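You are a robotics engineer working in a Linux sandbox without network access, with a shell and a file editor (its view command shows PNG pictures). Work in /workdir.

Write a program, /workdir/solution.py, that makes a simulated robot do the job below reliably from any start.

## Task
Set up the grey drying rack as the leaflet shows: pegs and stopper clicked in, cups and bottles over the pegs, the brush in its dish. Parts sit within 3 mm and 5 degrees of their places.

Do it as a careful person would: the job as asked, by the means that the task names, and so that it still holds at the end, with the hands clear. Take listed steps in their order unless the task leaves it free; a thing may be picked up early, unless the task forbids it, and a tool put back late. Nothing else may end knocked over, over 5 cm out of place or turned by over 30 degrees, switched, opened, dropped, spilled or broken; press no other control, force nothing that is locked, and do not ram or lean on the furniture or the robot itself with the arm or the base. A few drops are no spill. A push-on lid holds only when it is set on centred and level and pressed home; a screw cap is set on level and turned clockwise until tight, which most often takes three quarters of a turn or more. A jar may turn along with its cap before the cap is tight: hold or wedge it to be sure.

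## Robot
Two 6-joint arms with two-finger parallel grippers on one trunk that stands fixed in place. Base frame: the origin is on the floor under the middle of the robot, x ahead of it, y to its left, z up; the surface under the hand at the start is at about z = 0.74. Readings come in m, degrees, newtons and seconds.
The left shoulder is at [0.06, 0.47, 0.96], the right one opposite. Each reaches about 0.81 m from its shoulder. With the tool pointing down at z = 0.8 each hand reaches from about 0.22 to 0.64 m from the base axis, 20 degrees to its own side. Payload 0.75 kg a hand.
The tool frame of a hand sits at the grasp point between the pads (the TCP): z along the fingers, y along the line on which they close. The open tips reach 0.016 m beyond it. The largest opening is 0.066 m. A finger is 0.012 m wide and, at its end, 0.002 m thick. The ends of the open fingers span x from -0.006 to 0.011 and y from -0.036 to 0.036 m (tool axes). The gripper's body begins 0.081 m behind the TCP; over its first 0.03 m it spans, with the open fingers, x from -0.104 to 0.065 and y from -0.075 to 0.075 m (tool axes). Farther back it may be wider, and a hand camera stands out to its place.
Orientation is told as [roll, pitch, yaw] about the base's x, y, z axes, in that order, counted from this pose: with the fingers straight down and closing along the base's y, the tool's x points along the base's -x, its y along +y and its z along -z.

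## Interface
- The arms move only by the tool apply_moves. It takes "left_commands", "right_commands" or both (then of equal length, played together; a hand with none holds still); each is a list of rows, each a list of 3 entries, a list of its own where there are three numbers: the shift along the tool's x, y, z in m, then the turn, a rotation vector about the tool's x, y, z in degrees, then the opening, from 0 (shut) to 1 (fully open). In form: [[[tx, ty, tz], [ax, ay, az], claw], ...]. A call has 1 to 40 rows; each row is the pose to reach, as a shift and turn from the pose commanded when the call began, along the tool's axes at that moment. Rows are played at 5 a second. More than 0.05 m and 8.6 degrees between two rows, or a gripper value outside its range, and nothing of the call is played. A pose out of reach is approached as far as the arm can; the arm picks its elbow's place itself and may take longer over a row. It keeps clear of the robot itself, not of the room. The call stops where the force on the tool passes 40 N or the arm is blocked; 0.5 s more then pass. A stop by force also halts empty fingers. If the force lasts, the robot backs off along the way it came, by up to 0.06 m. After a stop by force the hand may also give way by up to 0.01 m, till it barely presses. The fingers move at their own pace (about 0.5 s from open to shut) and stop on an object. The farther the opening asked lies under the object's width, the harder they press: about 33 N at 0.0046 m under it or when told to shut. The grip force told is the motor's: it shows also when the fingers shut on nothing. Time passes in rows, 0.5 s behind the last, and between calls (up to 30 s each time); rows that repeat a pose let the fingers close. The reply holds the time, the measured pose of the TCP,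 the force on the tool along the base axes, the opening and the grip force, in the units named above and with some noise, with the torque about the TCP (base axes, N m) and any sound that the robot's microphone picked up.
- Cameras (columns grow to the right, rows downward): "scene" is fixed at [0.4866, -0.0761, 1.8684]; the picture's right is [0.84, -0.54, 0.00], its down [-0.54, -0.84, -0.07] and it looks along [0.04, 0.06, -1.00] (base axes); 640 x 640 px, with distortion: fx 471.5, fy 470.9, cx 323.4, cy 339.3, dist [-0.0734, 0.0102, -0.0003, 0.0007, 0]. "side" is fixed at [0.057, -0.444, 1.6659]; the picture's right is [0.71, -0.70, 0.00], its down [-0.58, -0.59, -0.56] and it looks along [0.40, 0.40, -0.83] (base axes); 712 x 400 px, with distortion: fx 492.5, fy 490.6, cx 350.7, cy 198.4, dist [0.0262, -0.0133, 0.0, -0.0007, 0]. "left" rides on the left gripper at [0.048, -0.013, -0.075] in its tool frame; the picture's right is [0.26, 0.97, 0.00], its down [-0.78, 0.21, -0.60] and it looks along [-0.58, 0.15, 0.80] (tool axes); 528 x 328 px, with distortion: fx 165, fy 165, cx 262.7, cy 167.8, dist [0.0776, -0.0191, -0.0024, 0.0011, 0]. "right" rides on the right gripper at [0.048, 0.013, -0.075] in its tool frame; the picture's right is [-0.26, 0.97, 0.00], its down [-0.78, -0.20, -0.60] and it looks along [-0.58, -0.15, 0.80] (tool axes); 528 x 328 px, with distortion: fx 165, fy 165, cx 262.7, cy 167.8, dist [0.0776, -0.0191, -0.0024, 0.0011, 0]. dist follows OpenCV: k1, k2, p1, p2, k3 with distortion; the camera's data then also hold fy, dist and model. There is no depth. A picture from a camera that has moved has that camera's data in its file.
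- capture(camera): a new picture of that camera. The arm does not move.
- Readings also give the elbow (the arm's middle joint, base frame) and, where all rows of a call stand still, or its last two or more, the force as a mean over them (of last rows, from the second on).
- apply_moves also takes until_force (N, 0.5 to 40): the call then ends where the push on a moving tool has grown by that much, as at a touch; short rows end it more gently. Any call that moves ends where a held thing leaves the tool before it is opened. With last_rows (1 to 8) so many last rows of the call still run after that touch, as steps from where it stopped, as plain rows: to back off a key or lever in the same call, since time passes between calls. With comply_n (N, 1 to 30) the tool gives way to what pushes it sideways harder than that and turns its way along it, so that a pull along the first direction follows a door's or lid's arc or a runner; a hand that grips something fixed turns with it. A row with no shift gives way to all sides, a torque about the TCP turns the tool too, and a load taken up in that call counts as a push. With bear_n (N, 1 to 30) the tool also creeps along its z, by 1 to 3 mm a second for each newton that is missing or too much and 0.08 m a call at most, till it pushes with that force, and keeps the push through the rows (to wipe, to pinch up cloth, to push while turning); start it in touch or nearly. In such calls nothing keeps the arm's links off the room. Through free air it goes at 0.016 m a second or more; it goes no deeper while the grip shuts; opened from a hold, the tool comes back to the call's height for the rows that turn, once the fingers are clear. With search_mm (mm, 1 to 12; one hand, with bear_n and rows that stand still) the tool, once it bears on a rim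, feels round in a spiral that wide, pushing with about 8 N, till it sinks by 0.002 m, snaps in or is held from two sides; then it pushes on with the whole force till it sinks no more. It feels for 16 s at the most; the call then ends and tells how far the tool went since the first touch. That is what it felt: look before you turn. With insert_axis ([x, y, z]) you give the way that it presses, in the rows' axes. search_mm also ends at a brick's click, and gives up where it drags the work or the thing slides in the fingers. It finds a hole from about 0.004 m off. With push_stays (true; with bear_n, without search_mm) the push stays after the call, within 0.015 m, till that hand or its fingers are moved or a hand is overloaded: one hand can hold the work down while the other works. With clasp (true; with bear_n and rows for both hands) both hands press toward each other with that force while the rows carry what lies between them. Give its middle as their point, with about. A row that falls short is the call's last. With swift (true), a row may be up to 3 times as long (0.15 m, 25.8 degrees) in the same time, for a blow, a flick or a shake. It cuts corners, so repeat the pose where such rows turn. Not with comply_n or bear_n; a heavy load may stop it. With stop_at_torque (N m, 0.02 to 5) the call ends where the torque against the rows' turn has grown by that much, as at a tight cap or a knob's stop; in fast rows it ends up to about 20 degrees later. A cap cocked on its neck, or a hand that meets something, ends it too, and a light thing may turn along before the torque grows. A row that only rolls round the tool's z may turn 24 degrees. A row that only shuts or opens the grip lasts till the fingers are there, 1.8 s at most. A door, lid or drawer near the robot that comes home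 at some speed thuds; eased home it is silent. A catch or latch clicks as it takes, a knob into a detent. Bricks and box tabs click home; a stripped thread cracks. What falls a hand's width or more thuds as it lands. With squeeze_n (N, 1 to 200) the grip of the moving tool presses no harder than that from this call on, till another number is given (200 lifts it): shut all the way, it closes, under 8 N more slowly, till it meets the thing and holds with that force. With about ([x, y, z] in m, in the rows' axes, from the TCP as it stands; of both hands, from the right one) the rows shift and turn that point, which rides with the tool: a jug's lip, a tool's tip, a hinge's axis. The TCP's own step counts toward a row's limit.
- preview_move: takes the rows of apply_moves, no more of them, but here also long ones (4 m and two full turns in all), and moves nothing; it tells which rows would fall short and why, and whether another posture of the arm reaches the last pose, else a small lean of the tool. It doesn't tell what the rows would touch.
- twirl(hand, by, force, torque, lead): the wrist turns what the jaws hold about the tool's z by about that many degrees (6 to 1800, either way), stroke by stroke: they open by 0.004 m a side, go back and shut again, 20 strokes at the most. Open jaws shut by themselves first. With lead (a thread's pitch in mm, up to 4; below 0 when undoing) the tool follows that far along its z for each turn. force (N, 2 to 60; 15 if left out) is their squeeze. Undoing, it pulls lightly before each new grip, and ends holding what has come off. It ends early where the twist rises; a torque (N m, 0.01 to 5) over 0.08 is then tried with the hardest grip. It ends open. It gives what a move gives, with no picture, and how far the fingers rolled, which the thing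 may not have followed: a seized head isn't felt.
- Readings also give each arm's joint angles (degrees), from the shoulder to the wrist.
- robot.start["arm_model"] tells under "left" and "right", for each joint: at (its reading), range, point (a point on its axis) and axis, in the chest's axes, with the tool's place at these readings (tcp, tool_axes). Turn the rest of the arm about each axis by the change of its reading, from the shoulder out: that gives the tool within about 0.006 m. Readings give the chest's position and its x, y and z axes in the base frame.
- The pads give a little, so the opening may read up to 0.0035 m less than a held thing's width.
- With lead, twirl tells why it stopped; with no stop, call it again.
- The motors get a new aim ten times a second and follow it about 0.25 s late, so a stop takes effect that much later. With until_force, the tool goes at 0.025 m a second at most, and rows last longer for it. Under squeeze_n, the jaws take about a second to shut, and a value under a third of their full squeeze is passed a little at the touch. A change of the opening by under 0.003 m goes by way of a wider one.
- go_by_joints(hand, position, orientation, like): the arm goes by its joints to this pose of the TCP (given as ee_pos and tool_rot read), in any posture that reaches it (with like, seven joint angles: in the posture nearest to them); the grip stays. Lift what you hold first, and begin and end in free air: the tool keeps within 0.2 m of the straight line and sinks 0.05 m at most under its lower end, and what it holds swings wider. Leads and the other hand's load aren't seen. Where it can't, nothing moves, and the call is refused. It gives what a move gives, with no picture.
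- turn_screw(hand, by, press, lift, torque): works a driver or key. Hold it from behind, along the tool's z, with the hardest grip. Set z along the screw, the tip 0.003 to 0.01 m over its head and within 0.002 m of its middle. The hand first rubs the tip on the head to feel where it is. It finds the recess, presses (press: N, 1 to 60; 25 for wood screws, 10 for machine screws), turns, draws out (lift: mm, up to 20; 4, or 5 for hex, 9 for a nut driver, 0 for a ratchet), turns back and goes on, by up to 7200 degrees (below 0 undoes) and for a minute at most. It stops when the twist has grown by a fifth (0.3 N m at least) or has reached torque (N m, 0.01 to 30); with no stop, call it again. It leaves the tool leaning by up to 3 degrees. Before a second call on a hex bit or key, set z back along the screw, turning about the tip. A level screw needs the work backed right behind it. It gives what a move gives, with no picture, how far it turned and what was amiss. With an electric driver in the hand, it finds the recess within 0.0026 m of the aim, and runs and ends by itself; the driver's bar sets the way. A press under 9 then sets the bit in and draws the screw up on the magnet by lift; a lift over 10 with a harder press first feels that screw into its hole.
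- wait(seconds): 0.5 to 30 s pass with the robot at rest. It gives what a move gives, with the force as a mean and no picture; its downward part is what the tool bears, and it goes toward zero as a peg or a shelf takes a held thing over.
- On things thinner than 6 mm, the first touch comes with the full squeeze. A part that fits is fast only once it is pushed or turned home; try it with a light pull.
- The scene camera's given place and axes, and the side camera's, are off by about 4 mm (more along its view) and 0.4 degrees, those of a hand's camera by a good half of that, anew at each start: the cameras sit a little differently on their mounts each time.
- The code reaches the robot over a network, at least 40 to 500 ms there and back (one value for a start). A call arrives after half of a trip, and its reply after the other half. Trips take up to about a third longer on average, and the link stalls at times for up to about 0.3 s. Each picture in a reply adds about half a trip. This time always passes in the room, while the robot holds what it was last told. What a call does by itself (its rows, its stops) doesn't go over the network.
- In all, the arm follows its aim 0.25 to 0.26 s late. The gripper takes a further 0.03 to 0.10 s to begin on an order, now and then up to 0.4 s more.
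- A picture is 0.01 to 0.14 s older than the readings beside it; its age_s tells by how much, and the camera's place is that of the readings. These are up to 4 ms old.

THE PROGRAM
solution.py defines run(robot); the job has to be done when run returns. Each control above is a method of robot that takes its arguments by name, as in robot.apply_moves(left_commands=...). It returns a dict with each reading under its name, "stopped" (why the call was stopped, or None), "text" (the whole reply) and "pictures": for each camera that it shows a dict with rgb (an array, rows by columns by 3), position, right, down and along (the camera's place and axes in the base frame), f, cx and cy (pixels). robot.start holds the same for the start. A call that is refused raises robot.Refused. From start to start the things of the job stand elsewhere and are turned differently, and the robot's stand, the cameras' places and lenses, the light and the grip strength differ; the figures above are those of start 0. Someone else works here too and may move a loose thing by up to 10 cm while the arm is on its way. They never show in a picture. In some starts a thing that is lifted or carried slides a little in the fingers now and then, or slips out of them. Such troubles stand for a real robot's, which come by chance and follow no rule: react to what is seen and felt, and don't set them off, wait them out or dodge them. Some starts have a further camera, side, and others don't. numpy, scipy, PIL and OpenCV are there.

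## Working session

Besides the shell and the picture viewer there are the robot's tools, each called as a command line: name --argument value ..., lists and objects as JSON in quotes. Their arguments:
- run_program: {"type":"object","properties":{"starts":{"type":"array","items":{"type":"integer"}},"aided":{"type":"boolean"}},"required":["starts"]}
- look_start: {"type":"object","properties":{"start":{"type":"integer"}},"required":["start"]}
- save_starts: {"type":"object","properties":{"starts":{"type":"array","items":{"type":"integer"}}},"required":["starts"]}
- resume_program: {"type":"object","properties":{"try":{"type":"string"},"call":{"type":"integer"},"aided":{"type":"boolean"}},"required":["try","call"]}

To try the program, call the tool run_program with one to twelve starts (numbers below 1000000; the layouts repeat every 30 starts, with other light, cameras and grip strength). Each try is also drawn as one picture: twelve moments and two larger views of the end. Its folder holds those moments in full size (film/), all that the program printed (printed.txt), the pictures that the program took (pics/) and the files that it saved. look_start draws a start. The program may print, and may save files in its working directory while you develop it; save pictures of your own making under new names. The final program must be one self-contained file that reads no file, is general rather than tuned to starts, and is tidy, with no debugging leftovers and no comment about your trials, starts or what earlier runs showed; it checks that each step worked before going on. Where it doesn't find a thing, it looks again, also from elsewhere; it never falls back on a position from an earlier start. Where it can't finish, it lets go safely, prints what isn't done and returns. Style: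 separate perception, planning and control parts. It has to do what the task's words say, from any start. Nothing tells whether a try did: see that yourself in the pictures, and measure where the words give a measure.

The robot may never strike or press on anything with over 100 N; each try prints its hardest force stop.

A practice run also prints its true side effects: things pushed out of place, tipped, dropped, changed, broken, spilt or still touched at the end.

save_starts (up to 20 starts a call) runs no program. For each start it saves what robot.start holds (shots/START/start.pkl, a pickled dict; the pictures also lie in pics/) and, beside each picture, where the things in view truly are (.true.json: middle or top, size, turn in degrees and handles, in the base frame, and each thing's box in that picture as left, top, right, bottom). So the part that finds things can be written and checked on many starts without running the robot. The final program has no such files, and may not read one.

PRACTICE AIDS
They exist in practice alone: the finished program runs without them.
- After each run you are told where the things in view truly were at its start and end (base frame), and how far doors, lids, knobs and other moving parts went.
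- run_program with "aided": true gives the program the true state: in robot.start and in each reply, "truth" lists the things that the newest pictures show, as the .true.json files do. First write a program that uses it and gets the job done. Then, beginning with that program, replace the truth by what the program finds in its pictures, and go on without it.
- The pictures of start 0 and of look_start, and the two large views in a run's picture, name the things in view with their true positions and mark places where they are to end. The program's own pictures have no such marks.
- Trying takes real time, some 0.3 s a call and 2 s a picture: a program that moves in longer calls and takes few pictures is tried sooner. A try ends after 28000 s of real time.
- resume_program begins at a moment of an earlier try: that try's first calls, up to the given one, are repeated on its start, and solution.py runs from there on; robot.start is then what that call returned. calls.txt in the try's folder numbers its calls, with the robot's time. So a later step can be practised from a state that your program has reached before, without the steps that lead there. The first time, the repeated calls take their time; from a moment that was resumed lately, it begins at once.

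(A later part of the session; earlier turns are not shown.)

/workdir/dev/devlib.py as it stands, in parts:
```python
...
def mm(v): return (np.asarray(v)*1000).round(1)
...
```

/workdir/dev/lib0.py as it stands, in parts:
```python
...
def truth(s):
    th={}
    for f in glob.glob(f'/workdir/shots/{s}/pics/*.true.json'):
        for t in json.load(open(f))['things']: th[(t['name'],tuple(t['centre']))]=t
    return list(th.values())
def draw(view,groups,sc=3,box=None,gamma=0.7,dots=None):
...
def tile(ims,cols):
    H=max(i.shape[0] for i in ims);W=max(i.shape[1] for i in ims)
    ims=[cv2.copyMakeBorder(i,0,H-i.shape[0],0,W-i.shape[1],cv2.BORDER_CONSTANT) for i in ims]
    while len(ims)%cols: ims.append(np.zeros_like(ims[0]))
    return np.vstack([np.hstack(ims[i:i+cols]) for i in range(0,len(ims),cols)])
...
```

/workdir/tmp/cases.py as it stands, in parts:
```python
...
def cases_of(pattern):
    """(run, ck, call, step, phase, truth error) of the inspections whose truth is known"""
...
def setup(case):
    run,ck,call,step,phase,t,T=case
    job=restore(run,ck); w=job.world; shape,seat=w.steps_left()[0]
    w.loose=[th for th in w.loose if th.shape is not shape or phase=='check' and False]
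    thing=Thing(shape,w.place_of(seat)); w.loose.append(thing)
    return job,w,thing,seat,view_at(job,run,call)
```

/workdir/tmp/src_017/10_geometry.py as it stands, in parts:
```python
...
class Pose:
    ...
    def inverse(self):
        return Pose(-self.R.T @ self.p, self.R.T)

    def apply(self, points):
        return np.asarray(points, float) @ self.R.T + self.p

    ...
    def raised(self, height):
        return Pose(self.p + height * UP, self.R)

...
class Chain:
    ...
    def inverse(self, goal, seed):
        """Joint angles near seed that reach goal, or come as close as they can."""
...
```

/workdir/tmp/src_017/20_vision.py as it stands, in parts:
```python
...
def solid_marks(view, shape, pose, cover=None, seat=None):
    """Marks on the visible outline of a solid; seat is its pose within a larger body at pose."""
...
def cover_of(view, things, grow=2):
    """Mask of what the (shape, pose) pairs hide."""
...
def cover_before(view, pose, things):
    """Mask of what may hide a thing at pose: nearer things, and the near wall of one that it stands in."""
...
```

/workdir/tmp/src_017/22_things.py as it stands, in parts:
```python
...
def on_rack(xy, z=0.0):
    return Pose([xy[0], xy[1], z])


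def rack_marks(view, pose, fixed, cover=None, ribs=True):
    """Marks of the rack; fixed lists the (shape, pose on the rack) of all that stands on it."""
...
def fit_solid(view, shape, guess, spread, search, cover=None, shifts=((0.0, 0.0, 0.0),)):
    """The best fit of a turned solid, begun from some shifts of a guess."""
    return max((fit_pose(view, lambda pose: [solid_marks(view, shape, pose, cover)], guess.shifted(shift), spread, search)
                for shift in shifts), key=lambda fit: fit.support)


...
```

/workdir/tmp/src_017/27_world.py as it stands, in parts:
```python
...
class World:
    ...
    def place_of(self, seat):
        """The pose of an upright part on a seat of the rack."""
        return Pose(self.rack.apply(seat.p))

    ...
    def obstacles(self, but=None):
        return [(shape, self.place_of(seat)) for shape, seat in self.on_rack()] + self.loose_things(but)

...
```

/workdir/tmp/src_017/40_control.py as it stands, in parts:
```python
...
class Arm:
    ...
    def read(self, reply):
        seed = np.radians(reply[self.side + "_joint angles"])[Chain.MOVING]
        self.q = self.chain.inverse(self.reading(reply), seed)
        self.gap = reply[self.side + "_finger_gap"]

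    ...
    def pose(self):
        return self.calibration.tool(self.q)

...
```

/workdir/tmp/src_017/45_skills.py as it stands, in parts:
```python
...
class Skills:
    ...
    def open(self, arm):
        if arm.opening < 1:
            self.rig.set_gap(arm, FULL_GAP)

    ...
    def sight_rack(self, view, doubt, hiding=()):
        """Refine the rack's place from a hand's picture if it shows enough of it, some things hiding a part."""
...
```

```bash
cd /workdir; cat src/50_job.py; cat tmp/cases.py tmp/b3.py
```

```text
# ----------------------------------------------------------------------------
# The job
# ----------------------------------------------------------------------------

WORK_PLACE = Pose([0.39, -0.005, TABLE_Z + RACK_FLOOR])
PLACING = (0.0016, 0.0018, 0.002, 0.0023)       # how far off its seat a part may be, at each further look
CHECKING = (0.0021, 0.0018, 0.002, 0.0023)
SWINGS = (0, 0, 30, -30, 55, -55)               # how far the grasps are varied at each attempt


class Job:
    def __init__(self, robot):
        self.rig, self.world = Rig(robot), World()
        self.skills = Skills(self.rig, self.world)
        self.swing = 0

    def do(self):
        if RESUME: return self.go_on()  # DEV
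        self.get_ready()
        checkpoint(self, "ready")  # DEV
        for shape in (DISH, BRUSH):
            self.persist(self.ferry, shape)
        self.go_on()  # DEV
    def go_on(self):  # DEV
        self.assemble()
        report(self, "assembled")  # DEV
        self.check_all()
        self.persist(self.free_hands)
        report(self, "checked")  # DEV

    # --- when things go wrong

    def persist(self, step, *arguments):
        """Do a step, clearing up and trying again a little differently if it goes wrong."""
        for attempt, self.swing in enumerate(SWINGS, 1):
            try:
                return step(*arguments)
            except Trouble as trouble:
                note("TROUBLE", trouble)  # DEV
                if attempt == len(SWINGS):
                    raise
                print(f"Trying again, because {trouble}.")
                self.recover()

    def recover(self):
        """Free the hands, take them out of the way and find the rack and the parts again."""
        for _ in range(3):
            try:
                self.free_hands()
                self.world.survey(self.skills.locate_rack())
                return
            except Trouble as trouble:
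                note("TROUBLE in recovery", trouble)  # DEV
                print(f"Clearing up again, because {trouble}.")

    def free_hands(self):
        skills, load = self.skills, self.skills.load
        if load and load.is_held():
            planner = GraspPlanner(self.world, load.plan.shape)
            for spot in planner.any_spots():
                way = planner.best_azimuth(load.arm, spot, load.plan.tilt, 0.03)
                if way:
                    load.plan.target, load.plan.put_azimuth = spot, way[1]
                    break
            skills.put_on_table()
        skills.load = None
        for arm in self.rig.arms:
            if arm.pose.p[2] < 0.9:
                skills.open(arm)
                self.rig.move(arm, backed_off(arm.pose, 0.04), speed=STEADY)
            skills.park(arm)
            skills.open(arm)

    # --- getting ready

    def get_ready(self):
        rig, skills = self.rig, self.skills
        for arm in rig.arms:
            rig.go_by_joints(arm, skills.rest_pose(arm))
        self.persist(self.first_look)
        for arm in rig.arms:
            self.persist(skills.find_fingers, arm)
            self.persist(skills.calibrate, arm)
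        skills.centre_on_arms()

    def first_look(self):
        view = self.skills.locate_rack()
        self.rig.gains["scene"] = grey_balance(view, self.world.rack)
        self.world.survey(self.rig.scene_view())

    # --- moving parts about

    def planner(self, thing):
        return GraspPlanner(self.world, thing.shape, thing, self.swing)

    def choose(self, things, targets, lift, arms):
        """Of some upright things the one easiest to bring to one of some targets: (thing, plan or None)."""
        chosen, best = things[0], None
        for thing in things:
            plan = self.planner(thing).transfer(arms, thing.pose, targets, lift)
            if plan and (not best or plan.cost < best.cost):
                chosen, best = thing, plan
            if best and best.cost < 2:
                break
        if best: note("PLAN", chosen.shape.name, mm(chosen.pose.p), best.arm.side, best.tilt, round(best.take_azimuth), round(best.put_azimuth), "cost %.1f" % best.cost)  # DEV
        return chosen, best

    def pick(self, things, targets, lift, arms):
        """Grip the one of some things that is easiest to bring to a target, first righting or shifting it if need be."""
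        for _ in range(6):
            if things[0].fallen:
                things = [self.right(things[0])]
                continue
            thing, plan = self.choose(things, targets, lift, arms)
            if not plan:
                thing = self.relay(thing, targets, lift, arms)
            elif self.skills.take(thing, plan):
                return plan
            things = [thing]
        raise Trouble(f"the {things[0].shape.name} cannot be picked up")

    def right(self, thing):
        """Stand a fallen part up or, where that takes two grips, lay it ready; it is handed back."""
        arms, planner = self.rig.arms, self.planner(thing)
        self.skills.examine(thing, planner.looks(arms, thing.pose))
        if not thing.fallen:
            return thing
        return self.carry(thing, planner.rescue(arms, thing.pose))

    def relay(self, thing, targets, lift, arms):
        """Bring a part to a spot from which it can be taken to one of the targets; it is handed back."""
        planner = self.planner(thing)
        spots = [spot for spot in planner.any_spots() if planner.transfer(arms, spot, targets, lift)]
        return self.carry(thing, planner.transfer(self.rig.arms, thing.pose, spots))

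    def carry(self, thing, plan):
        if not plan:
            raise Trouble(f"there is no way to move the {thing.shape.name}")
        note("CARRY", thing.shape.name, mm(thing.pose.p), "lean %.0f to %.0f" % (thing.pose.lean, heading(thing.pose.axis)), plan.arm.side, plan.tilt, round(plan.take_azimuth), round(plan.put_azimuth), mm(plan.target.p), "lean %.0f cost %.1f" % (plan.target.lean, plan.cost))  # DEV
        return self.skills.put_on_table() if self.skills.take(thing, plan) else thing

    def set_aside(self, thing, spots, arm):
        self.pick([thing], self.planner(thing).free_spots(spots), 0.03, [arm])
        self.skills.put_on_table()

    def ferry(self, shape):
        """Pass a part across the table to the right arm, which alone can reach its place on the rack."""
        rig = self.rig
        for _ in range(4):
            thing = self.skills.look_for(shape)[0]
            if thing.pose.p[1] < -0.2:
                return
            if thing.pose.p[1] > 0.1:
                self.set_aside(thing, MIDDLE_SPOTS, rig.left)
            else:
                self.set_aside(thing, SIDE_SPOTS * [1, -1], rig.right)
        raise Trouble(f"the {shape.name} cannot be brought across")

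    def fetch_rack(self):
        """Draw the rack to where both arms reach all of it, first taking things out of its way."""
        world, rig = self.world, self.rig
        world.survey(rig.scene_view())
        for thing in list(world.loose):
            if in_way_of_rack(thing.shape, thing.pose, world.rack, WORK_PLACE):
                arm = rig.left if thing.shape in CLICK else rig.right
                self.set_aside(thing, SIDE_SPOTS * [1, arm.sign], arm)
        self.skills.draw_rack(WORK_PLACE)
        if np.linalg.norm(world.rack.p - WORK_PLACE.p) > 0.025:
            raise Trouble("the rack has not come along")

    # --- fitting the parts

    def assemble(self):
        while self.world.steps_left():
            checkpoint(self, "step %d" % len(self.world.fitted))  # DEV
            self.persist(self.fit_part, *self.world.steps_left()[0])

    def fit_part(self, shape, seat):
        world, skills = self.world, self.skills
        if np.linalg.norm(world.rack.p - WORK_PLACE.p) > 0.025 and all(part in CLICK for part, _ in world.fitted):
            self.fetch_rack()
        place = world.place_of(seat)
        for thing in world.loose:
            if thing.shape is shape and shape not in CLICK and np.linalg.norm((thing.pose.p - place.p)[:2]) < 0.006:
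                if thing.pose.lean < 20:
                    return self.set_right(thing, seat, None, CHECKING)
        plan = self.pick(skills.look_for(shape), [place], WAY_IN[shape][0] + HOVER, self.rig.arms)
        skills.lift_clear()
        skills.bring_over(seat)
        if shape in CLICK:
            self.click_in(shape, seat, plan)
        else:
            self.set_right(skills.set_down(skills.aim_at(seat, 0.002)), seat, plan, PLACING)

    def click_in(self, shape, seat, plan):
        world, skills = self.world, self.skills
        self.rig.clicked = False
        for reach in (0.0, 0.0, -0.0025, 0.0025):
            thing = skills.start_in(seat, rot_z(plan.put_azimuth) @ [reach, 0, 0])
            if thing:
                break
        else:
            raise Trouble(f"the {shape.name} does not go on")
        offset = np.zeros(3)
        for _ in range(4):
            height = skills.press_home(shape, world.place_of(seat), plan, offset)
            if self.rig.clicked:
                return world.fit(thing, seat)
            seen = skills.inspect(thing, plan)
            if abs(height) < 0.001 and seen.lean < 1 and np.linalg.norm(seen.p - seat.p) < 0.001:
                return world.fit(thing, seat)
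            offset = -0.003 * unit(world.rack.R @ seen.axis * [1, 1, 0]) * (seen.lean > 1)
        raise Trouble(f"the {shape.name} does not click in")

    def set_right(self, thing, seat, plan, tolerances):
        """Check a part that stands at its seat, and shift it until it sits right."""
        world, skills, shape = self.world, self.skills, thing.shape
        if not plan or plan.tilt > 30 or shape.height > 0.1:
            plan = self.planner(thing).transfer(self.rig.arms, Pose(thing.pose.p), [world.place_of(seat)], 0.005)
        if not plan:
            raise Trouble(f"there is no way to reach the {shape.name}")
        for look, tolerance in enumerate(tolerances, 1):
            seen = skills.inspect(thing, plan)
            miss = seen.p - seat.p
            note("RESULT", shape.name, mm(miss), "lean %.1f" % seen.lean)  # DEV
            if np.hypot(*miss[:2]) < tolerance and miss[2] < 0.002 and seen.lean < 3:
                return world.fit(thing, Pose([*seen.p[:2], seat.p[2]]))
            shifting = Transfer(plan.arm, shape, plan.tilt, plan.put_azimuth - thing.pose.yaw, plan.put_azimuth, plan.target)
            if look < len(tolerances) and skills.take(thing, shifting):
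                skills.move(plan.arm, plan.arm.pose.raised(0.005), speed=SLOW)
                thing = skills.set_down(skills.aim_at(seat, 0.0015))
        raise Trouble(f"the {shape.name} does not sit right")

    def check_all(self):
        """Look once more at each part that only stands on the rack, in case a later one has shifted it."""
        world = self.world
        for shape, seat in [(shape, seat) for shape, seat in world.fitted if shape not in CLICK and shape is not DISH]:
            world.unfit(shape, seat)
            self.assemble()


def run(robot):
    robot = spy(robot)  # DEV
    job = Job(robot)
    job = resumed(job)  # DEV
    try:
        job.do()
    except Trouble as trouble:
        job.recover()
        print(f"Stopped, because {trouble}.")
        print("Not done:", ", ".join(shape.name for shape, _ in job.world.steps_left()) or "taking the hands away")
exec(open('/workdir/dev/lib0.py').read())
import re,sys
note=lambda *a:None
num=lambda s:[float(x) for x in s.split()]
def cases_of(pattern):
    """(run, ck, call, step, phase, truth error) of the inspections whose truth is known"""
    out=[]
    for f in sorted(glob.glob('/workdir/runs/%s_*/log.txt'%pattern)):
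        run=f.split('/')[-2]; L=open(f).read().split('\n')
        ia=[i for i,l in enumerate(L) if 'TRUTH assembled' in l]
        if not ia: continue
        t=np.array([num(x) for x in re.findall(r'[a-z]{3}\[([^\]]*)\]',L[ia[0]].split('|')[1])])
        if len(t)!=10: continue
        names=re.findall(r'([a-z]{3})\[',L[ia[0]].split('|')[1])
        t=t[[8,0,1,2,3,4,5,9,6,7]]; last={}; step=None
        for l in L[:ia[0]]:
            m=re.search(r'CHECKPOINT (\d+) step (\d+)',l)
            if m: ck,step=int(m.group(1)),int(m.group(2))
            if ' inspect ' in l and step and step>=9: last[step]=(run,ck,int(l.split()[0]),step,'place',t[step-9],t)
        out+=last.values(); k=10; ck=None
        for l in L[ia[0]:]:
            m=re.search(r'CHECKPOINT (\d+) step',l)
            if m: ck=int(m.group(1))
            if ' inspect ' in l and ck: out.append((run,ck,int(l.split()[0]),k,'check',t[k-9],t)); k+=1; ck=None
    return out
def setup(case):
    run,ck,call,step,phase,t,T=case
    job=restore(run,ck); w=job.world; shape,seat=w.steps_left()[0]
    w.loose=[th for th in w.loose if th.shape is not shape or phase=='check' and False]
    thing=Thing(shape,w.place_of(seat)); w.loose.append(thing)
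    return job,w,thing,seat,view_at(job,run,call)
exec(open('/workdir/tmp/cases.py').read())
C=[c for c in cases_of('01[37]') if c[3] in (9,16)]
def measure(case):
    job,w,thing,seat,view=setup(case); shape=thing.shape
    job.skills.sight_rack(view,0.003,[(shape,thing.pose.raised(0.003))]); place=w.place_of(seat)
    fit=fit_solid(view,shape,place,[0.003,0.003,0.0003]+[1e-4]*3,6,cover_before(view,place,w.obstacles(thing)))
    return [*(case[5]-((w.rack.inverse()@fit.pose).p-seat.p)[:2]*1000),fit.support]
def table(name):
    print(name)
    for key in ((9,'place'),(16,'place'),(16,'check')):
        for r in ('013','017'):
            E=np.array([measure(c) for c in C if c[3:5]==key and c[0].startswith(r)]); print('  ',key,r,len(E),'mean',E.mean(0),'sd',E.std(0))
if __name__=='__main__':
    table('as is')
    LANDMARKS[DISH]=1.0
    table('dish landmark')
```

```bash
cd /workdir; cat dev/lib0.py; cat dev/devlib.py | head -120; ls runs | tail -30
```

```text
import numpy as np, cv2, pickle, json, glob
from scipy.spatial.transform import Rotation
from scipy.optimize import least_squares
np.set_printoptions(precision=2,suppress=True,linewidth=200)
EDGE_NOISE=1.0
for f in sorted(glob.glob('/workdir/src/*.py')): exec(compile(open(f).read(),f,'exec'))
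def start(s): return pickle.load(open(f'/workdir/shots/{s}/start.pkl','rb'))
def truth(s):
    th={}
    for f in glob.glob(f'/workdir/shots/{s}/pics/*.true.json'):
        for t in json.load(open(f))['things']: th[(t['name'],tuple(t['centre']))]=t
    return list(th.values())
def draw(view,groups,sc=3,box=None,gamma=0.7,dots=None):
    im=(255*np.clip(view.rgb/255,0,1)**gamma).astype(np.uint8)[...,::-1]
    im=cv2.resize(im,None,fx=sc,fy=sc,interpolation=cv2.INTER_CUBIC)
    cs,_=cv2.findContours(cv2.resize(view.blind,None,fx=sc,fy=sc,interpolation=cv2.INTER_NEAREST),cv2.RETR_LIST,cv2.CHAIN_APPROX_SIMPLE); cv2.drawContours(im,cs,-1,(255,0,255),1)
    for m in groups:
        if not len(m): continue
        o,t=m.measure(view,2)
        for p,oo,tt in zip(m.pixels,o,t):
            cv2.circle(im,tuple(np.rint((p+0.5)*sc-0.5).astype(int)),1,(0,255,0) if abs(oo)<0.7 and tt>0.15 else (0,0,255),-1)
    if box is not None: im=im[max(0,int(box[1]*sc)):int(box[3]*sc),max(0,int(box[0]*sc)):int(box[2]*sc)]
    return im
def tile(ims,cols):
    H=max(i.shape[0] for i in ims);W=max(i.shape[1] for i in ims)
    ims=[cv2.copyMakeBorder(i,0,H-i.shape[0],0,W-i.shape[1],cv2.BORDER_CONSTANT) for i in ims]
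    while len(ims)%cols: ims.append(np.zeros_like(ims[0]))
    return np.vstack([np.hstack(ims[i:i+cols]) for i in range(0,len(ims),cols)])
def load(path):
    d=json.load(open(path+'.json')); d['rgb']=cv2.imread(path+'.png')[...,::-1]; return d
class _U(pickle.Unpickler):
    def persistent_load(s,i): return None if i[0]=='spy' else globals()[i[1]]
def restore(run,n): return _U(open('/workdir/runs/%s/ck/%d.pkl'%(run,n),'rb')).load()
def note(*a): print(*a)
def mm(v): return (np.asarray(v)*1000).round(1)
def pstr(step): return '%s %s'%(mm(step[:3]),np.degrees(step[3:]).round(1))
def shot(*a): pass
def pic_of(run,call):
    """picture file taken by capture call number `call`"""
    caps=[int(l.split()[0]) for l in open(f'/workdir/runs/{run}/calls.txt') if 'capture' in l]
    fs=sorted({f[:-5] for f in glob.glob(f'/workdir/runs/{run}/pics/*.json') if not f.split('/')[-1].startswith('000') and 'true' not in f},key=lambda f:int(f.split('/')[-1].split('_')[0]))
    return fs[caps.index(call)]
def view_at(job,run,call,gap=0.066):
    f=pic_of(run,call); p=load(f)
    if f.endswith('scene'): return View(p,gains=job.rig.gains['scene'])
    arm=job.rig.left if f.endswith('left') else job.rig.right
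    job.rig.picture=lambda c:p; arm.gap=gap; arm.q=arm.chain.rest.copy()
    return job.rig.hand_view(arm)
import pickle, time, os
np.set_printoptions(precision=2, suppress=True, linewidth=220)
class Spy:
    """Wraps the robot: counts calls, logs replies."""
    def __init__(s, robot): s.r=robot; s.start=robot.start; s.Refused=robot.Refused; s.n=0; s.last=robot.start
    def __getattr__(s, name):
        def call(**kw):
            rep=getattr(s.r,name)(**kw); s.n+=1
            if name=='capture' and 'truth' in rep:
                with open('truth.jsonl','a') as f: print(json.dumps([s.n,rep['truth']]),file=f)
            if name!='capture':
                s.last=rep
                with open('joints.txt','a') as f: print(s.n,name,rep['left_joint angles'],rep['right_joint angles'],rep['right_ee_pos'],file=f)
                extra=[l for l in rep['text'].split('\n') if not l.startswith(('clock','left_','right_','chest','left joints','right joints','stops so far'))]
                if extra or rep['stopped']: note('   reply',name,rep['stopped'],extra)
            return rep
        return call
_LOG=[]; _SPY=[None]
def note(*a):
    if not _LOG: _LOG.append(open('log.txt','w'))
    s=_SPY[0]
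    print('%4d %6.1f'%(s.n,s.last['clock']) if s else '',*a,file=_LOG[0],flush=True)
def spy(robot):
    if RESUME: Job.__init__=lambda s,r: None
    _SPY[0]=Spy(robot); return _SPY[0]
def mm(v): return (np.asarray(v)*1000).round(1)
def pstr(step): return '%s %s'%(mm(step[:3]),np.degrees(step[3:]).round(1))
def force(arm): return _SPY[0].last[arm.side+'_wrist_force']
def shot(name,view,groups,sc=2):
    im=cv2.resize((255*np.clip(view.rgb/255,0,1)**.75).astype(np.uint8)[...,::-1],None,fx=sc,fy=sc,interpolation=cv2.INTER_CUBIC)
    for m in groups:
        if not len(m): continue
        o,t=m.measure(view,2)
        for p,oo,tt in zip(m.pixels,o,t): cv2.circle(im,tuple(np.rint((p+0.5)*sc-0.5).astype(int)),1,(0,220,0) if abs(oo)<0.9 and tt>0.15 else (0,0,255),-1)
    if view.width==528: im=im[::-1,::-1].copy()
    cv2.putText(im,'%d %s'%(_SPY[0].n,name),(5,22),0,0.7,(0,255,255),2)
    os.makedirs('shots',exist_ok=True); cv2.imwrite('shots/%04d_%s.jpg'%(_SPY[0].n,name.replace(' ','_')),im,[1,85])

class _P(pickle.Pickler):
    def persistent_id(s,o):
        if isinstance(o,Spy): return ('spy',)
        if isinstance(o,(type,Shape)):
            for k,v in globals().items():
                if v is o: return ('g',k)
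class _U(pickle.Unpickler):
    def persistent_load(s,i): return _SPY[0] if i[0]=='spy' else globals()[i[1]]
def checkpoint(job,name=''):
    os.makedirs('ck',exist_ok=True); _P(open('ck/%d.pkl'%_SPY[0].n,'wb')).dump(job); note('CHECKPOINT',_SPY[0].n,name)
def restore(robot,run,n):
    spy(robot).n=n
    return _U(open('/workdir/runs/%s/ck/%d.pkl'%(run,n),'rb')).load()

def record(arm):
    l=_SPY[0].last
    with open('statics.txt','a') as f: print(_SPY[0].n,arm.sign,*arm.q,*arm.aim,*l[arm.side+'_wrist_force'],*l[arm.side+'_ft_torque'],file=f)

RESUME=None
def resumed(job):
    if not RESUME: return job
    _SPY[0].n=RESUME[1]
    return _U(open('/workdir/runs/%s/ck/%d.pkl'%RESUME,'rb')).load()


import json
def truth_errors(things):
    """Errors of parts in the rack's frame, from a truth list."""
    rack=[t for t in things if 'rack' in t['name']]
    if not rack: return 'no rack'
    R=Pose([*rack[0]['centre'][:2],0],rot_z(rack[0]['yaw']+90)); seats=np.array([p for _,p in LEAFLET])[:,:2]
    near=lambda t,R:(lambda d:d[np.argmin(np.linalg.norm(d,axis=1))])(R.inverse().apply(t['centre'])[:2]-seats)
    pegs=[t for t in things if 'peg' in t['name'] and np.linalg.norm(near(t,R))<0.006]
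    for _ in range(3):
        if len(pegs)>2:
            x=least_squares(lambda x:np.r_[np.ravel([near(t,R.nudged(np.r_[x[:2],0,0,0,x[2]])) for t in pegs]),(R.p[:2]+x[:2]-rack[0]['centre'][:2])],np.zeros(3)).x
            R=R.nudged(np.r_[x[:2],0,0,0,x[2]])
    return 'rack %s %.1f | '%(mm(R.p[:2]),R.yaw)+' '.join('%s%s%s'%(t['name'].split()[0][:3],mm(near(t,R)),'' if not t['tilt'] else 'T%d'%t['tilt']) for t in things if 'rack' not in t['name'] and t not in pegs)
def report(job,name):
    if 'truth' not in _SPY[0].start: return
    for a in job.rig.arms: job.skills.park(a)
    t=truth_errors(_SPY[0].capture(camera='scene')['truth']); note('TRUTH',name,t)

FAULTS={}
def fault(skills,where):
    """FAULTS: start -> [(shape name, which pick of it, mode)]"""
    start=int(os.getcwd().rsplit('start',1)[1].split('_')[0]); load=skills.load; rig=skills.rig; arm=load.arm; w=skills.world
    if not w.over_rack(load.plan.target.p): return
    done=sum(s is load.shape for s,_ in w.fitted)
    for f in FAULTS.get(start,[]):
        if f[0]==load.shape.name and f[1]==done and (where=='over')==(f[2]=='over'):
            FAULTS[start].remove(f); rng=np.random.default_rng(start*100+len(w.fitted))
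            goal=load.tool_for(load.plan.target).raised(WAY_IN[load.shape][0]+HOVER)
            if f[2]=='mid':
                path=along([arm.pose]+plan_route(arm,goal,load.points(),TABLE_Z+0.035,w.obstacles()))
                rig.move(arm,path[0].raised(0.0),speed=STEADY)
                k=int(len(path)*rng.uniform(0.15,0.85)); rig.play({arm:arm.aims_along(path[:k+1])})
            if f[2]=='tumble':
                pts=solid_points(load.shape)
                for _ in range(300):
                    xy=np.array([rng.uniform(0.25,0.62),arm.sign*rng.uniform(0.2,0.45),TRAY_Z]); lean=min(load.shape.tipping_lean+18,66)
                    tool=resting(load.shape,xy+0.012*UP,lean,rng.uniform(0,360))@Pose(R=rot_z(rng.uniform(0,360)))@load.grip.inverse()
                    if arm.stretch(tool)<0.58 and arm.chain.reaches(tool) and turn_between(tool.R,easy_axes(arm,tool.p))<100 and room_for(np.vstack([load.points(),hand_points(FULL_GAP)]),[tool],w.obstacles())>0.025 and tool.apply(hand_points(FULL_GAP))[:,2].min()>TRAY_Z+0.012: break
                else: note('FAULT no pose'); return
                skills.cross(arm,tool)
            note('FAULT',f,mm(load.pose.p),'lean %.0f to %.0f'%(load.pose.lean,heading(load.pose.axis)))
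            rig.set_gap(arm,FULL_GAP); rig.move(arm,within_reach(arm,backed_off(arm.pose,0.04).raised(0.03+0.4*load.shape.height)),speed=STEADY); rig.set_gap(arm,0.0)
            if 'truth' in _SPY[0].start:
                for a in rig.arms: skills.park(a)
                note('FAULT truth',[(t['name'],t['centre'],t['tilt']) for t in _SPY[0].capture(camera='scene')['truth'] if t['tilt']])
            return
012_start3
012_start6
012_start9
013_start14
013_start15
013_start16
013_start17
013_start18
013_start19
013_start20
013_start21
013_start22
013_start23
013_start24
013_start25
014_start21
015_start21
016_start21
017_start26
017_start27
017_start28
017_start29
017_start30
017_start31
017_start32
017_start33
017_start34
017_start35
017_start36
017_start37
```

```bash
cd /workdir; cat src/30_plan.py; cat src/40_control.py
```

```text
# ----------------------------------------------------------------------------
# Planning: grasps and paths that are within reach and clear of things
# ----------------------------------------------------------------------------

LONGEST_STRETCH = 0.594
EASY_STRETCH = 0.565
EASY_TILT = 18
HOVER = 0.012
MIDDLE_SPOTS = [(0.29, y) for y in (0.0, -0.04, 0.04, -0.07, 0.07)]
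SIDE_SPOTS = np.array([(0.31, 0.29), (0.31, 0.39), (0.26, 0.26), (0.33, 0.48)])
TABLE_SPOTS = [*SIDE_SPOTS, *SIDE_SPOTS * [1, -1], (0.29, 0.0), (0.215, 0.0)]


def edge_points(corners, spacing):
    """Points spread over the lines between all pairs of corners."""
    points = np.vstack([np.linspace(a, b, 2 + int(np.linalg.norm(b - a) / spacing))
                        for i, a in enumerate(corners) for b in corners[:i]])
    return points[np.unique(np.rint(points / spacing), axis=0, return_index=True)[1]]


FINGER_POINTS = np.vstack([edge_points(hull, 0.008) for hull in FINGER_HULLS] + FINGER_HULLS)
BODY_POINTS = np.vstack([np.vstack([edge_points(box_corners(*box), 0.014), box_corners(*box)]) for box in HAND_BOXES])


def hand_points(gap):
    return np.vstack([BODY_POINTS] + [FINGER_POINTS * flip + shift for flip, shift in finger_sides(gap)])


def solid_points(shape):
    heights = np.union1d(shape.profile[:, 1], np.arange(0, shape.height, 0.015))
    return np.vstack([circle(np.interp(z, *shape.profile.T[::-1]), z, 12) for z in heights])


def distance_to_things(points, things):
    """The least distance from some points to the (shape, pose) pairs; zero where they touch."""
    least, low, high = 1.0, points.min(0), points.max(0)
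    for shape, pose in things:
        middle = pose.p + pose.axis * shape.height / 2
        if np.linalg.norm(middle - np.clip(middle, low, high)) > np.hypot(shape.radius, shape.height / 2) + 0.04:
            continue
        local = pose.inverse().apply(points)
        r, z = np.hypot(local[:, :1], local[:, 1:2]), local[:, 2:]
        lower, upper = shape.profile[:-1], shape.profile[1:]
        beside = np.maximum(r - np.maximum(lower[:, 0], upper[:, 0]), 0)
        beyond = np.maximum(np.maximum(z - upper[:, 1], lower[:, 1] - z), 0)
        least = min(least, float(np.hypot(beside, beyond).min()))
    return least


def distance_to_room(points):
    """The least distance from some points to the robot's platform and the leaflet, less a margin."""
    x, y, z = points.T
    platform = np.maximum(x - PLATFORM_EDGE, z - PLATFORM_Z)
    leaflet = np.maximum((LEAFLET_FOOT + LEAFLET_SLOPE * (z - TABLE_Z) - x) * 0.86, np.abs(y) - LEAFLET_HALF)
    return float(min(platform.min(), leaflet.min())) - 0.008


def room_for(points, poses, things):
    """The least clearance of points that ride with the tool through some poses."""
    placed = [pose.apply(points) for pose in poses]
    return min(min(distance_to_things(p, things), distance_to_room(p)) for p in placed)


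def between(a, b, shares):
    step = a.step_to(b)
    return [a.nudged(share * step) for share in shares]


def along(waypoints, spacing=0.02):
    """Poses close together on the straight lines through some waypoints."""
    poses = []
    for a, b in zip(waypoints, waypoints[1:]):
        step = a.step_to(b)
        count = 1 + int((np.linalg.norm(step[:3]) + 0.1 * np.linalg.norm(step[3:])) / spacing)
        poses += between(a, b, np.arange(1, count + 1) / count)
    return poses


def backed_off(pose, distance):
    return pose.shifted(-distance * pose.axis)


def grasp_pose(shape, pose, azimuth, tilt):
    """The tool's pose for holding a thing; azimuth and tilt are counted in the thing's own frame."""
    R = pose.R @ tool_axes(azimuth, tilt)
    depth = max(shape.grip_depth, 0.0195 - shape.depth_under(shape.grip_height, pose.lean))
    return Pose(pose.p + shape.grip_height * pose.axis - R @ [PAD_MIDDLE, 0, depth], R)


def stand_off(shape, tilt):
    """How far back from its grasp the fingertips are clear of a thing."""
    c, s = np.cos(np.radians(tilt)), np.sin(np.radians(tilt))
    end = shape.height - shape.grip_height if c > 0 else shape.grip_height
    return 0.018 - shape.grip_depth + min((end + 0.014) / max(abs(c), 0.01), (shape.radius + 0.014) / max(abs(s), 0.01))


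def opening_for(shape, fallen):
    """How wide the fingers are as they come to a thing; a fallen one may lie close to others."""
    return min(FULL_GAP, shape.grip_width + 0.02) if fallen else FULL_GAP


def easy_axes(arm, point, swing=0):
    """The attitude in which an arm most easily holds its tool at a point, swung round by some degrees."""
    return tool_axes(heading(point - arm.chain.shoulder) + swing, EASY_TILT)


class Transfer:
    """How one arm takes a thing to a target pose; shape is the variant that tells where it is gripped."""

    def __init__(self, arm, shape, tilt, take_azimuth, put_azimuth, target, cost=0.0):
        self.arm, self.shape, self.tilt, self.target, self.cost = arm, shape, tilt, target, cost
        self.take_azimuth, self.put_azimuth = take_azimuth, put_azimuth


class GraspPlanner:
    """Finds ways to handle one part among the others; swing varies them from one attempt to the next."""

    TILTS = sorted(range(-150, 151, 5), key=lambda tilt: abs(tilt - EASY_TILT))
    AZIMUTHS = np.arange(-180, 180, 15)
    SPINS = np.array([rot_z(azimuth) for azimuth in AZIMUTHS])

    def __init__(self, world, shape, thing=None, swing=0):
        self.world, self.shape, self.thing, self.swing = world, shape, thing, swing
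        self.things = world.obstacles(thing)

    def clear_of_ground(self, points, tool, pose):
        """Whether the hand keeps above the level that the part at pose rests on, and above a rack beside it."""
        placed, level = tool.apply(points), pose.p[2] - self.shape.depth_under(0, pose.lean)
        higher = self.world.over_rack(placed) & ~self.world.over_rack(middle_of(self.shape, pose))
        return np.all(placed[:, 2] - np.where(higher, TABLE_Z + RACK_FLOOR, level) > 0.0025 - 0.1 * points[:, 2])

    def best_azimuth(self, arm, pose, tilt, lift, bound=np.inf, fallen=False):
        """The cheapest way to hold the part at a pose with this tilt: (cost, azimuth), or None if none is under bound."""
        points = hand_points(opening_for(self.shape, fallen))
        first = 0 if pose.lean > 1 else heading(pose.p - arm.chain.shoulder)
        axes = pose.R @ self.SPINS @ tool_axes(first, tilt)
        turn, swung = (turn_between(axes, easy_axes(arm, pose.p, swing)) for swing in (0, self.swing))
        pitch, roll = np.degrees(np.arctan2(-axes[:, 2, 0], -axes[:, 2, 2])), 57.3 * axes[:, 2, 1]
        costs = (swung / 45) ** 2 + ((pitch - EASY_TILT) / 36) ** 2 + (roll / 15) ** 2
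        costs[(turn > 136) | (pitch < (-36 if fallen else -16)) | (pitch > 61) | (np.abs(roll) > 35)] = np.inf
        best = None
        for cost, azimuth in sorted(zip(costs, first + self.AZIMUTHS)):
            if cost >= bound:
                break
            grasp = grasp_pose(self.shape, pose, azimuth, tilt)
            poses = [grasp, backed_off(grasp, stand_off(self.shape, tilt) / 2), grasp.raised(lift)]
            stretch = max(map(arm.stretch, poses))
            if stretch > LONGEST_STRETCH or not self.clear_of_ground(points, grasp, pose) or not arm.chain.reaches(grasp):
                continue
            room = room_for(points, poses, self.things)
            cost += (max(stretch - EASY_STRETCH, 0) / 0.02) ** 2 + (max(0.016 - room, 0) / 0.006) ** 2
            if room > 0.003 and cost < bound:
                best, bound = (cost, azimuth), cost
        return best

    def transfer(self, arms, source, targets, lift=0.03):
        """The cheapest Transfer from a pose to one of some others, or None; lift is how far it is lowered at the end."""
        best, bound = None, np.inf
        for arm, tilt in ((arm, tilt) for arm in arms for tilt in self.TILTS):
            take = self.best_azimuth(arm, source, tilt, 0.05, bound, source.lean > 1)
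            for target in targets if take else ():
                put = self.best_azimuth(arm, target, tilt, lift, bound - take[0])
                if put:
                    bound = take[0] + put[0]
                    best = Transfer(arm, self.shape, tilt, take[1], put[1], target, bound)
        return best

    def has_room(self, pose, room):
        points = pose.apply(solid_points(self.shape))
        return (distance_to_things(points, self.things) > room and distance_to_room(points) > 0
                and not self.world.over_rack(points, 0.012).any())

    def free_spots(self, spots):
        """Upright poses at those of some places on the table that are well clear of everything."""
        return [pose for pose in (Pose([x, y, TABLE_Z]) for x, y in spots) if self.has_room(pose, 0.035)]

    def any_spots(self):
        """Upright poses where parts as wide as this one have stood before, and on the bare table."""
        vacated = [thing.pose for thing in self.world.vacated[::-1] if thing.shape.radius >= self.shape.radius]
        return [pose for pose in vacated if self.has_room(pose, 0.012)][:5] + self.free_spots(TABLE_SPOTS)

    def righting(self, arms, source):
        """A Transfer that stands a fallen part up, or lets it go so nearly upright that it rights itself."""
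        spots = self.any_spots()
        return self.transfer(arms, source, spots) or self.transfer(arms, source, [
            resting(self.shape, spot.p, self.shape.tipping_lean / 2, heading(spot.p - arm.chain.shoulder) + turn)
            for spot in spots for arm in arms for turn in (0, -45, 45)])

    def laying_ready(self, arms, source):
        """A Transfer that lays a fallen part down so that a second grip can right it."""
        for turn, spot in ((turn, spot) for turn in (0, -45, 45, -90, 90) for spot in self.any_spots()):
            arm = min(arms, key=lambda arm: np.linalg.norm(spot.p - arm.chain.shoulder))
            target = resting(self.shape, spot.p, self.shape.lying_lean, heading(spot.p - arm.chain.shoulder) + turn)
            plan = self.has_room(target, 0.025) and self.transfer(arms, source, [target])
            if plan and self.righting([arm], target):
                return plan
        return None

    def rescue(self, arms, source):
        """A Transfer that rights a fallen part or lays it ready, by the first of its grips that allows one."""
        for shape in self.shape.variants:
            planner = GraspPlanner(self.world, shape, self.thing, self.swing)
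            able = [arm for arm in arms if any(planner.best_azimuth(arm, source, tilt, 0.05, fallen=True) for tilt in self.TILTS)]
            plan = able and (planner.righting(able, source) or planner.laying_ready(able, source))
            if plan:
                return plan
        return None

    def looks(self, arms, pose):
        """Up to three (arm, tool pose) pairs for a slanting look at the part, each from another side."""
        middle, looks = middle_of(self.shape, pose), []
        arms = sorted(arms, key=lambda arm: np.linalg.norm(middle - arm.chain.shoulder))
        for arm, turn in ((arm, turn) for arm in arms for turn in (0, -40, 40)):
            for tilt, away in ((25, 0.08), (45, 0.08), (10, 0.1), (25, 0.14), (45, 0.14)):
                R = tool_axes(heading(middle - arm.chain.shoulder) + self.swing + turn, tilt)
                look = Pose(middle - R @ [0.015, 0, away + self.shape.height / 3], R)
                if (arm.stretch(look) < LONGEST_STRETCH and arm.chain.reaches(look)
                        and room_for(hand_points(FULL_GAP), [look], self.things) > 0.012):
                    looks.append((arm, look))
                    break
        return looks[:3]


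def in_way_of_rack(shape, pose, start, goal):
    """Whether the rack would meet a thing as it slides from start to goal."""
    return any(np.all(np.abs(rack.inverse().apply(pose.p)[:2]) < RACK_HALF + shape.radius + [0.025, 0.005])
               for rack in along([start, goal])) and pose.p[2] < TRAY_Z - 0.002


def within_reach(arm, pose):
    """The pose, drawn towards the shoulder as far as its reach demands."""
    inward = unit((arm.chain.shoulder - pose.p) * [1, 1, 0])
    while arm.stretch(pose) > LONGEST_STRETCH + 0.002 and pose.p[2] < 1.3:
        pose = pose.shifted(0.002 * inward)
    return pose


def leg(chain, q, goal):
    """Waypoints from a posture to a goal: straight on or, where the wrist could not follow that, by the joints."""
    if chain.follows(along([chain.forward(q)[0], goal], 0.04), q):
        return [goal]
    end = chain.posture(goal)
    count = 1 + int(np.abs(end - q).max() / 0.2)
    return [chain.forward(q + (end - q) * k / count)[0] for k in range(1, count)] + [goal]


def plan_route(arm, goal, points, lowest, things):
    """Waypoints to a goal, up, across and down, no higher than clearance demands.

    points ride with the tool; none of them may cross below the height lowest."""
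    chain, start = arm.chain, arm.pose
    floor = lowest - min((points @ pose.R[2]).min() for pose in (start, goal))
    ends = min(room_for(points, [start, goal], things), 0.02)
    best, best_room = None, -1.0
    for height in floor + np.arange(0, 0.21, 0.015):
        over = [within_reach(arm, pose.raised(max(height - pose.p[2], 0))) for pose in (start, goal)]
        across = over[:1] + leg(chain, chain.posture(over[0]), over[1])
        crossing = along(across)
        away = [pose for pose in crossing if min(np.linalg.norm(pose.p - end.p) for end in over) > 0.04]
        room = min(room_for(points, over + crossing, things) + 0.02 - ends, room_for(points, away, things) if away else 1,
                   min(pose.apply(points)[:, 2].min() for pose in crossing) - lowest + 0.025)
        if room > best_room + 0.001:
            best, best_room = across, room
        if room > 0.018:
            break
    return leg(chain, chain.inverse(start, arm.q), best[0]) + best[1:] + [goal]
# ----------------------------------------------------------------------------
# Control: soft arms with friction, steered by their readings
# ----------------------------------------------------------------------------

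SAG = np.radians([0.0, -1.27, -0.45, 0.0, 0.0, 0.0])    # command minus reading, midway through the slack
SLACK = np.radians([0.1, 0.68, 0.15, 0.08, 0.08, 0.08])
FAST, STEADY, SLOW = 0.16, 0.09, 0.03                   # metres a second
ROW_TIME = 0.2
CREEP = 0.4                                             # outwards, for each metre that it is held up


class Arm:
    """One arm: what it reads, what it was last told, and where it truly is."""

    def __init__(self, start, side):
        self.side, self.sign = side, 1 if side == "left" else -1
        self.chain = Chain(start, side)
        mount = self.reading(start).inverse() @ stated_pose(start["pictures"][side])
        self.calibration = Calibration(self.chain, mount)
        self.read(start)
        self.aim, self.sag, self.opening = self.q.copy(), SAG.copy(), 1.0

    def reading(self, reply):
        return Pose(reply[self.side + "_ee_pos"], axes_of_reading(reply[self.side + "_tool_rot"]))

    def read(self, reply):
        seed = np.radians(reply[self.side + "_joint angles"])[Chain.MOVING]
        self.q = self.chain.inverse(self.reading(reply), seed)
        self.gap = reply[self.side + "_finger_gap"]

    @property
    def pose(self):
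        return self.calibration.tool(self.q)

    def stretch(self, pose):
        return self.chain.stretch(pose.shifted(-self.calibration.base))

    def aims_along(self, path):
        """Joint commands that lead through true poses, each joint's slack being taken up where it turns round."""
        q, lead, aims = self.q, self.aim - self.q, []
        for pose in path:
            target = self.calibration.joints_for(pose, q)
            sag = SAG + (self.sag - SAG) * np.exp(-np.abs(target - self.q).max() / 0.3)
            lead = np.clip(lead + sag - self.sag + 12 * (target - q), sag - SLACK, sag + SLACK)
            aims.append(target + lead)
            q, self.sag = target, sag
        return aims

    def learn_slack(self, before, last_step):
        """After a free move, note where in its slack each joint has come to rest."""
        lead = self.aim - self.q
        moved = (np.abs(self.q - before) > 0.002) & ((self.q - before) * last_step > 0)
        self.sag = np.where(moved, lead - np.sign(last_step) * SLACK, np.clip(self.sag, lead - SLACK, lead + SLACK))

    def forget_command(self):
        """After a stop the robot has taken a new aim near where the arm is."""
        self.sag = SAG.copy()
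        self.aim = self.q + SAG

    def rows_to(self, aims):
        base = self.chain.forward(self.aim)[0].inverse()
        steps = [base @ self.chain.forward(aim)[0] for aim in aims]
        return [[step.p.tolist(), np.degrees(rotvec(step.R)).tolist(), self.opening] for step in steps]


def timed(start, waypoints, speed):
    """One pose a row through the waypoints, starting and ending each leg gently."""
    poses = []
    for a, b in zip([start] + waypoints, waypoints):
        step = a.step_to(b)
        length = max(np.linalg.norm(step[:3]), 0.3 * np.linalg.norm(step[3:]))
        if length > 0.0005 or b is waypoints[-1]:
            count = 1 + int(1.3 * length / (speed * ROW_TIME))
            t = np.arange(1, count + 1) / count
            poses += between(a, b, 0.4 * t + 0.6 * t * t * (3 - 2 * t))
    return poses


class Rig:
    """The robot's arms and cameras."""

    def __init__(self, robot):
        self.robot = robot
        self.left, self.right = self.arms = [Arm(robot.start, side) for side in ("left", "right")]
        self.gains = {}
        self.scene_shift = np.zeros(3)
        self.clicked = False

    def take_in(self, reply):
        for arm in self.arms:
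            arm.read(reply)
        self.clicked |= any(line.startswith("heard") and ("snap" in line or "click" in line)
                            for line in reply["text"].splitlines())

    def picture(self, camera):
        return self.robot.capture(camera=camera)["pictures"][camera]

    def scene_view(self):
        picture = self.picture("scene")
        view = View(picture, stated_pose(picture).shifted(self.scene_shift), self.gains.get("scene", 1.0))
        for arm in self.arms:
            blind_arm(view, arm.chain, arm.q)
        return view

    def hand_view(self, arm):
        picture = self.picture(arm.side)
        arm.q = arm.chain.inverse(stated_pose(picture) @ arm.calibration.stated_mount.inverse(), arm.q)
        view = View(picture, arm.calibration.camera(arm.q), self.gains.get(arm.side, 1.0))
        blind_fingers(view, arm.pose, arm.gap)
        return view

    def go_by_joints(self, arm, pose):
        """Go to a pose as the motors read it, after which the arm's command is known."""
        try:
            self.take_in(self.robot.go_by_joints(hand=arm.side, position=pose.p.tolist(),
                                                 orientation=reading_of_axes(pose.R).tolist()))
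            arm.aim, arm.sag = arm.chain.inverse(pose, arm.q), SAG.copy()
        except self.robot.Refused:
            arm.forget_command()

    def play(self, aims):
        """Play joint commands, given for each arm that moves; tell why it stopped, if it did."""
        count = max(map(len, aims.values()))
        aims = {arm: own + own[-1:] * (count - len(own)) for arm, own in aims.items()}
        aims = self.spaced(aims)
        for first in range(0, len(next(iter(aims.values()))), 40):
            part = {arm: own[first:first + 40] for arm, own in aims.items()}
            try:
                reply = self.robot.apply_moves(**{arm.side + "_commands": arm.rows_to(own) for arm, own in part.items()})
            except self.robot.Refused as refusal:
                return f"was refused its move ({refusal})"
            self.take_in(reply)
            for arm, own in part.items():
                arm.aim = own[-1]
            if reply["stopped"] or "short by" in reply["text"]:
                for arm in part:
                    arm.forget_command()
                return f"has stopped ({reply['stopped'] or 'out of reach'})"
        return None

    @staticmethod
    def spaced(aims):
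        """The same commands, with rows put in where two lie too far apart for one step."""
        pieces = 1
        for arm, own in aims.items():
            poses = [arm.chain.forward(q)[0] for q in [arm.aim] + own]
            steps = np.array([a.step_to(b) for a, b in zip(poses, poses[1:])])
            size = np.maximum(np.linalg.norm(steps[:, :3], axis=1) / 0.046, np.linalg.norm(steps[:, 3:], axis=1) / 0.135)
            pieces = np.maximum(pieces, 1 + size.astype(int))
        return {arm: [a + (b - a) * (k + 1) / n for a, b, n in zip([arm.aim] + own, own, pieces) for k in range(n)]
                for arm, own in aims.items()}

    def move_together(self, routes, speed=FAST, free=True):
        """Lead each given arm through its true waypoints; free tells that nothing will hold it up."""
        before = {arm: arm.q for arm in routes}
        paths = {arm: timed(arm.pose, waypoints, speed) for arm, waypoints in routes.items()}
        aims = {arm: arm.aims_along(path) for arm, path in paths.items()}
        last = {arm: own[-1] - ([arm.aim] + own)[-2] for arm, own in aims.items()}
        stopped = self.play({arm: own + own[-1:] for arm, own in aims.items()})
        if free and not stopped:
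            for arm in routes:
                arm.learn_slack(before[arm], last[arm])
        return stopped

    def move(self, arm, *waypoints, speed=FAST, free=True):
        return self.move_together({arm: list(waypoints)}, speed, free)

    def settle(self, arm, goal, across=0.001, height=0.002, tries=5):
        """Correct until the tool is this close to goal; tell whether it is."""
        for attempt in range(tries + 1):
            miss = arm.pose.step_to(goal)
            if np.hypot(*miss[:2]) < across and abs(miss[2]) < height and np.linalg.norm(miss[3:]) < 0.015:
                return True
            if attempt < tries:
                self.move(arm, goal, speed=SLOW)
        return False

    def bear_down(self, arm, goal, contact):
        """Aim at a goal that lies below a contact at the given height, allowing for the arm's outward creep."""
        inward = unit((arm.chain.shoulder - goal.p) * [1, 1, 0])
        return self.move(arm, goal.shifted(CREEP * max(contact - goal.p[2], 0) * inward), speed=SLOW, free=False)

    def set_gap(self, arm, gap):
        """Move the fingers, the joints resting in the middle of their slack so that they do not creep."""
        arm.opening = float(np.clip(gap / FULL_GAP, 0, 1))
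        return self.play({arm: [arm.q + arm.sag] * 3})
```

```bash
cd /workdir; cat > tmp/b4.py <<'EOF'
exec(open('/workdir/tmp/cases.py').read())
C=[c for c in cases_of('017') if c[3] in (9,16) and c[4]=='place']
ims=[]
for case in [c for c in C if c[0].endswith(('36','37'))]:
    job,w,thing,seat,view=setup(case); shape=thing.shape
    job.skills.sight_rack(view,0.003,[(shape,thing.pose.raised(0.003))]); place=w.place_of(seat)
    cover=cover_before(view,place,w.obstacles(thing))
    fit=fit_solid(view,shape,place,[0.003,0.003,0.0003]+[1e-4]*3,6,cover)
    c2=cover_of(view,[(shape,thing.pose.raised(0.003))],3)
    g=rack_marks(view,w.rack,w.on_rack(),c2)+[solid_marks(view,shape,fit.pose,cover)]
    ims.append(draw(view,g,sc=3,box=(100,20,430,300))[::-1,::-1])
    print(case[:6], mm((w.rack.inverse()@fit.pose).p-seat.p), 'eye',mm(w.rack.inverse().apply(view.pose.p)-seat.p))
cv2.imwrite('tmp/v.png',tile(ims,2))
EOF
python tmp/b4.py; python - <<'EOF'
import json
l=open('/workdir/runs/017_start36/truth.jsonl').readlines()[-1]
for t in json.loads(l)[1]: print({k:v for k,v in t.items() if k!='box'})
EOF
```

```text
('017_start36', 383, 402, 9, 'place', array([-0.3, -0.3])) [-1.  -0.3  0. ] eye [-53.6 -23.1 128.6]
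('017_start36', 521, 540, 16, 'place', array([0.8, 0.6])) [-0.3  0.3  0. ] eye [-80.2 -45.  162.5]
('017_start37', 373, 394, 9, 'place', array([0.6, 0.1])) [-0.6 -0.6 -0.1] eye [-49.7 -22.3 126.4]
('017_start37', 507, 539, 16, 'place', array([0.6, 0.1])) [-0.   0.3  0. ] eye [-67.2 -32.9 158.1]
{'name': 'grey drying rack', 'centre': [0.389, 0.004, 0.753], 'size': [0.33, 0.254, 0.026], 'yaw': -86.0, 'tilt': 0, 'foot_top_z': [0.74, 0.766]}
{'name': 'yellow espresso cup', 'centre': [0.379, 0.124, 0.782], 'size': [0.056, 0.056, 0.057], 'yaw': -81.0, 'tilt': 0, 'foot_top_z': [0.754, 0.811]}
{'name': 'blue espresso cup', 'centre': [0.385, 0.042, 0.782], 'size': [0.056, 0.056, 0.057], 'yaw': -43.0, 'tilt': 0, 'foot_top_z': [0.754, 0.811]}
{'name': 'orange espresso cup', 'centre': [0.391, -0.04, 0.782], 'size': [0.056, 0.056, 0.057], 'yaw': -70.0, 'tilt': 0, 'foot_top_z': [0.754, 0.811]}
{'name': 'orange espresso cup', 'centre': [0.297, 0.117, 0.782], 'size': [0.056, 0.056, 0.057], 'yaw': -80.0, 'tilt': 0, 'foot_top_z': [0.754, 0.811]}
{'name': 'yellow espresso cup', 'centre': [0.303, 0.037, 0.782], 'size': [0.056, 0.056, 0.057], 'yaw': -75.0, 'tilt': 0, 'foot_top_z': [0.754, 0.811]}
{'name': 'blue espresso cup', 'centre': [0.307, -0.046, 0.782], 'size': [0.056, 0.056, 0.057], 'yaw': -39.0, 'tilt': 0, 'foot_top_z': [0.754, 0.811]}
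{'name': 'pink drinking bottle', 'centre': [0.463, 0.124, 0.824], 'size': [0.057, 0.057, 0.141], 'yaw': -24.0, 'tilt': 0, 'foot_top_z': [0.754, 0.895]}
{'name': 'purple drinking bottle', 'centre': [0.469, 0.023, 0.824], 'size': [0.057, 0.057, 0.141], 'yaw': -60.0, 'tilt': 0, 'foot_top_z': [0.754, 0.895]}
{'name': 'white brush dish', 'centre': [0.471, -0.106, 0.766], 'size': [0.058, 0.058, 0.024], 'yaw': 115.0, 'tilt': 0, 'foot_top_z': [0.754, 0.778]}
{'name': 'round pot brush', 'centre': [0.472, -0.105, 0.791], 'size': [0.046, 0.046, 0.066], 'yaw': -171.0, 'tilt': 0, 'foot_top_z': [0.758, 0.824]}
{'name': 'short white peg', 'centre': [0.385, 0.042, 0.776], 'size': [0.042, 0.042, 0.044], 'yaw': -130.0, 'tilt': 0, 'foot_top_z': [0.754, 0.798]}
{'name': 'short white peg', 'centre': [0.308, -0.045, 0.776], 'size': [0.042, 0.042, 0.044], 'yaw': -137.0, 'tilt': 0, 'foot_top_z': [0.754, 0.798]}
{'name': 'short white peg', 'centre': [0.39, -0.04, 0.776], 'size': [0.042, 0.042, 0.044], 'yaw': -117.0, 'tilt': 0, 'foot_top_z': [0.754, 0.798]}
{'name': 'short white peg', 'centre': [0.297, 0.118, 0.776], 'size': [0.042, 0.042, 0.044], 'yaw': -138.0, 'tilt': 0, 'foot_top_z': [0.754, 0.798]}
{'name': 'short white peg', 'centre': [0.379, 0.124, 0.776], 'size': [0.042, 0.042, 0.044], 'yaw': -124.0, 'tilt': 0, 'foot_top_z': [0.754, 0.798]}
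```

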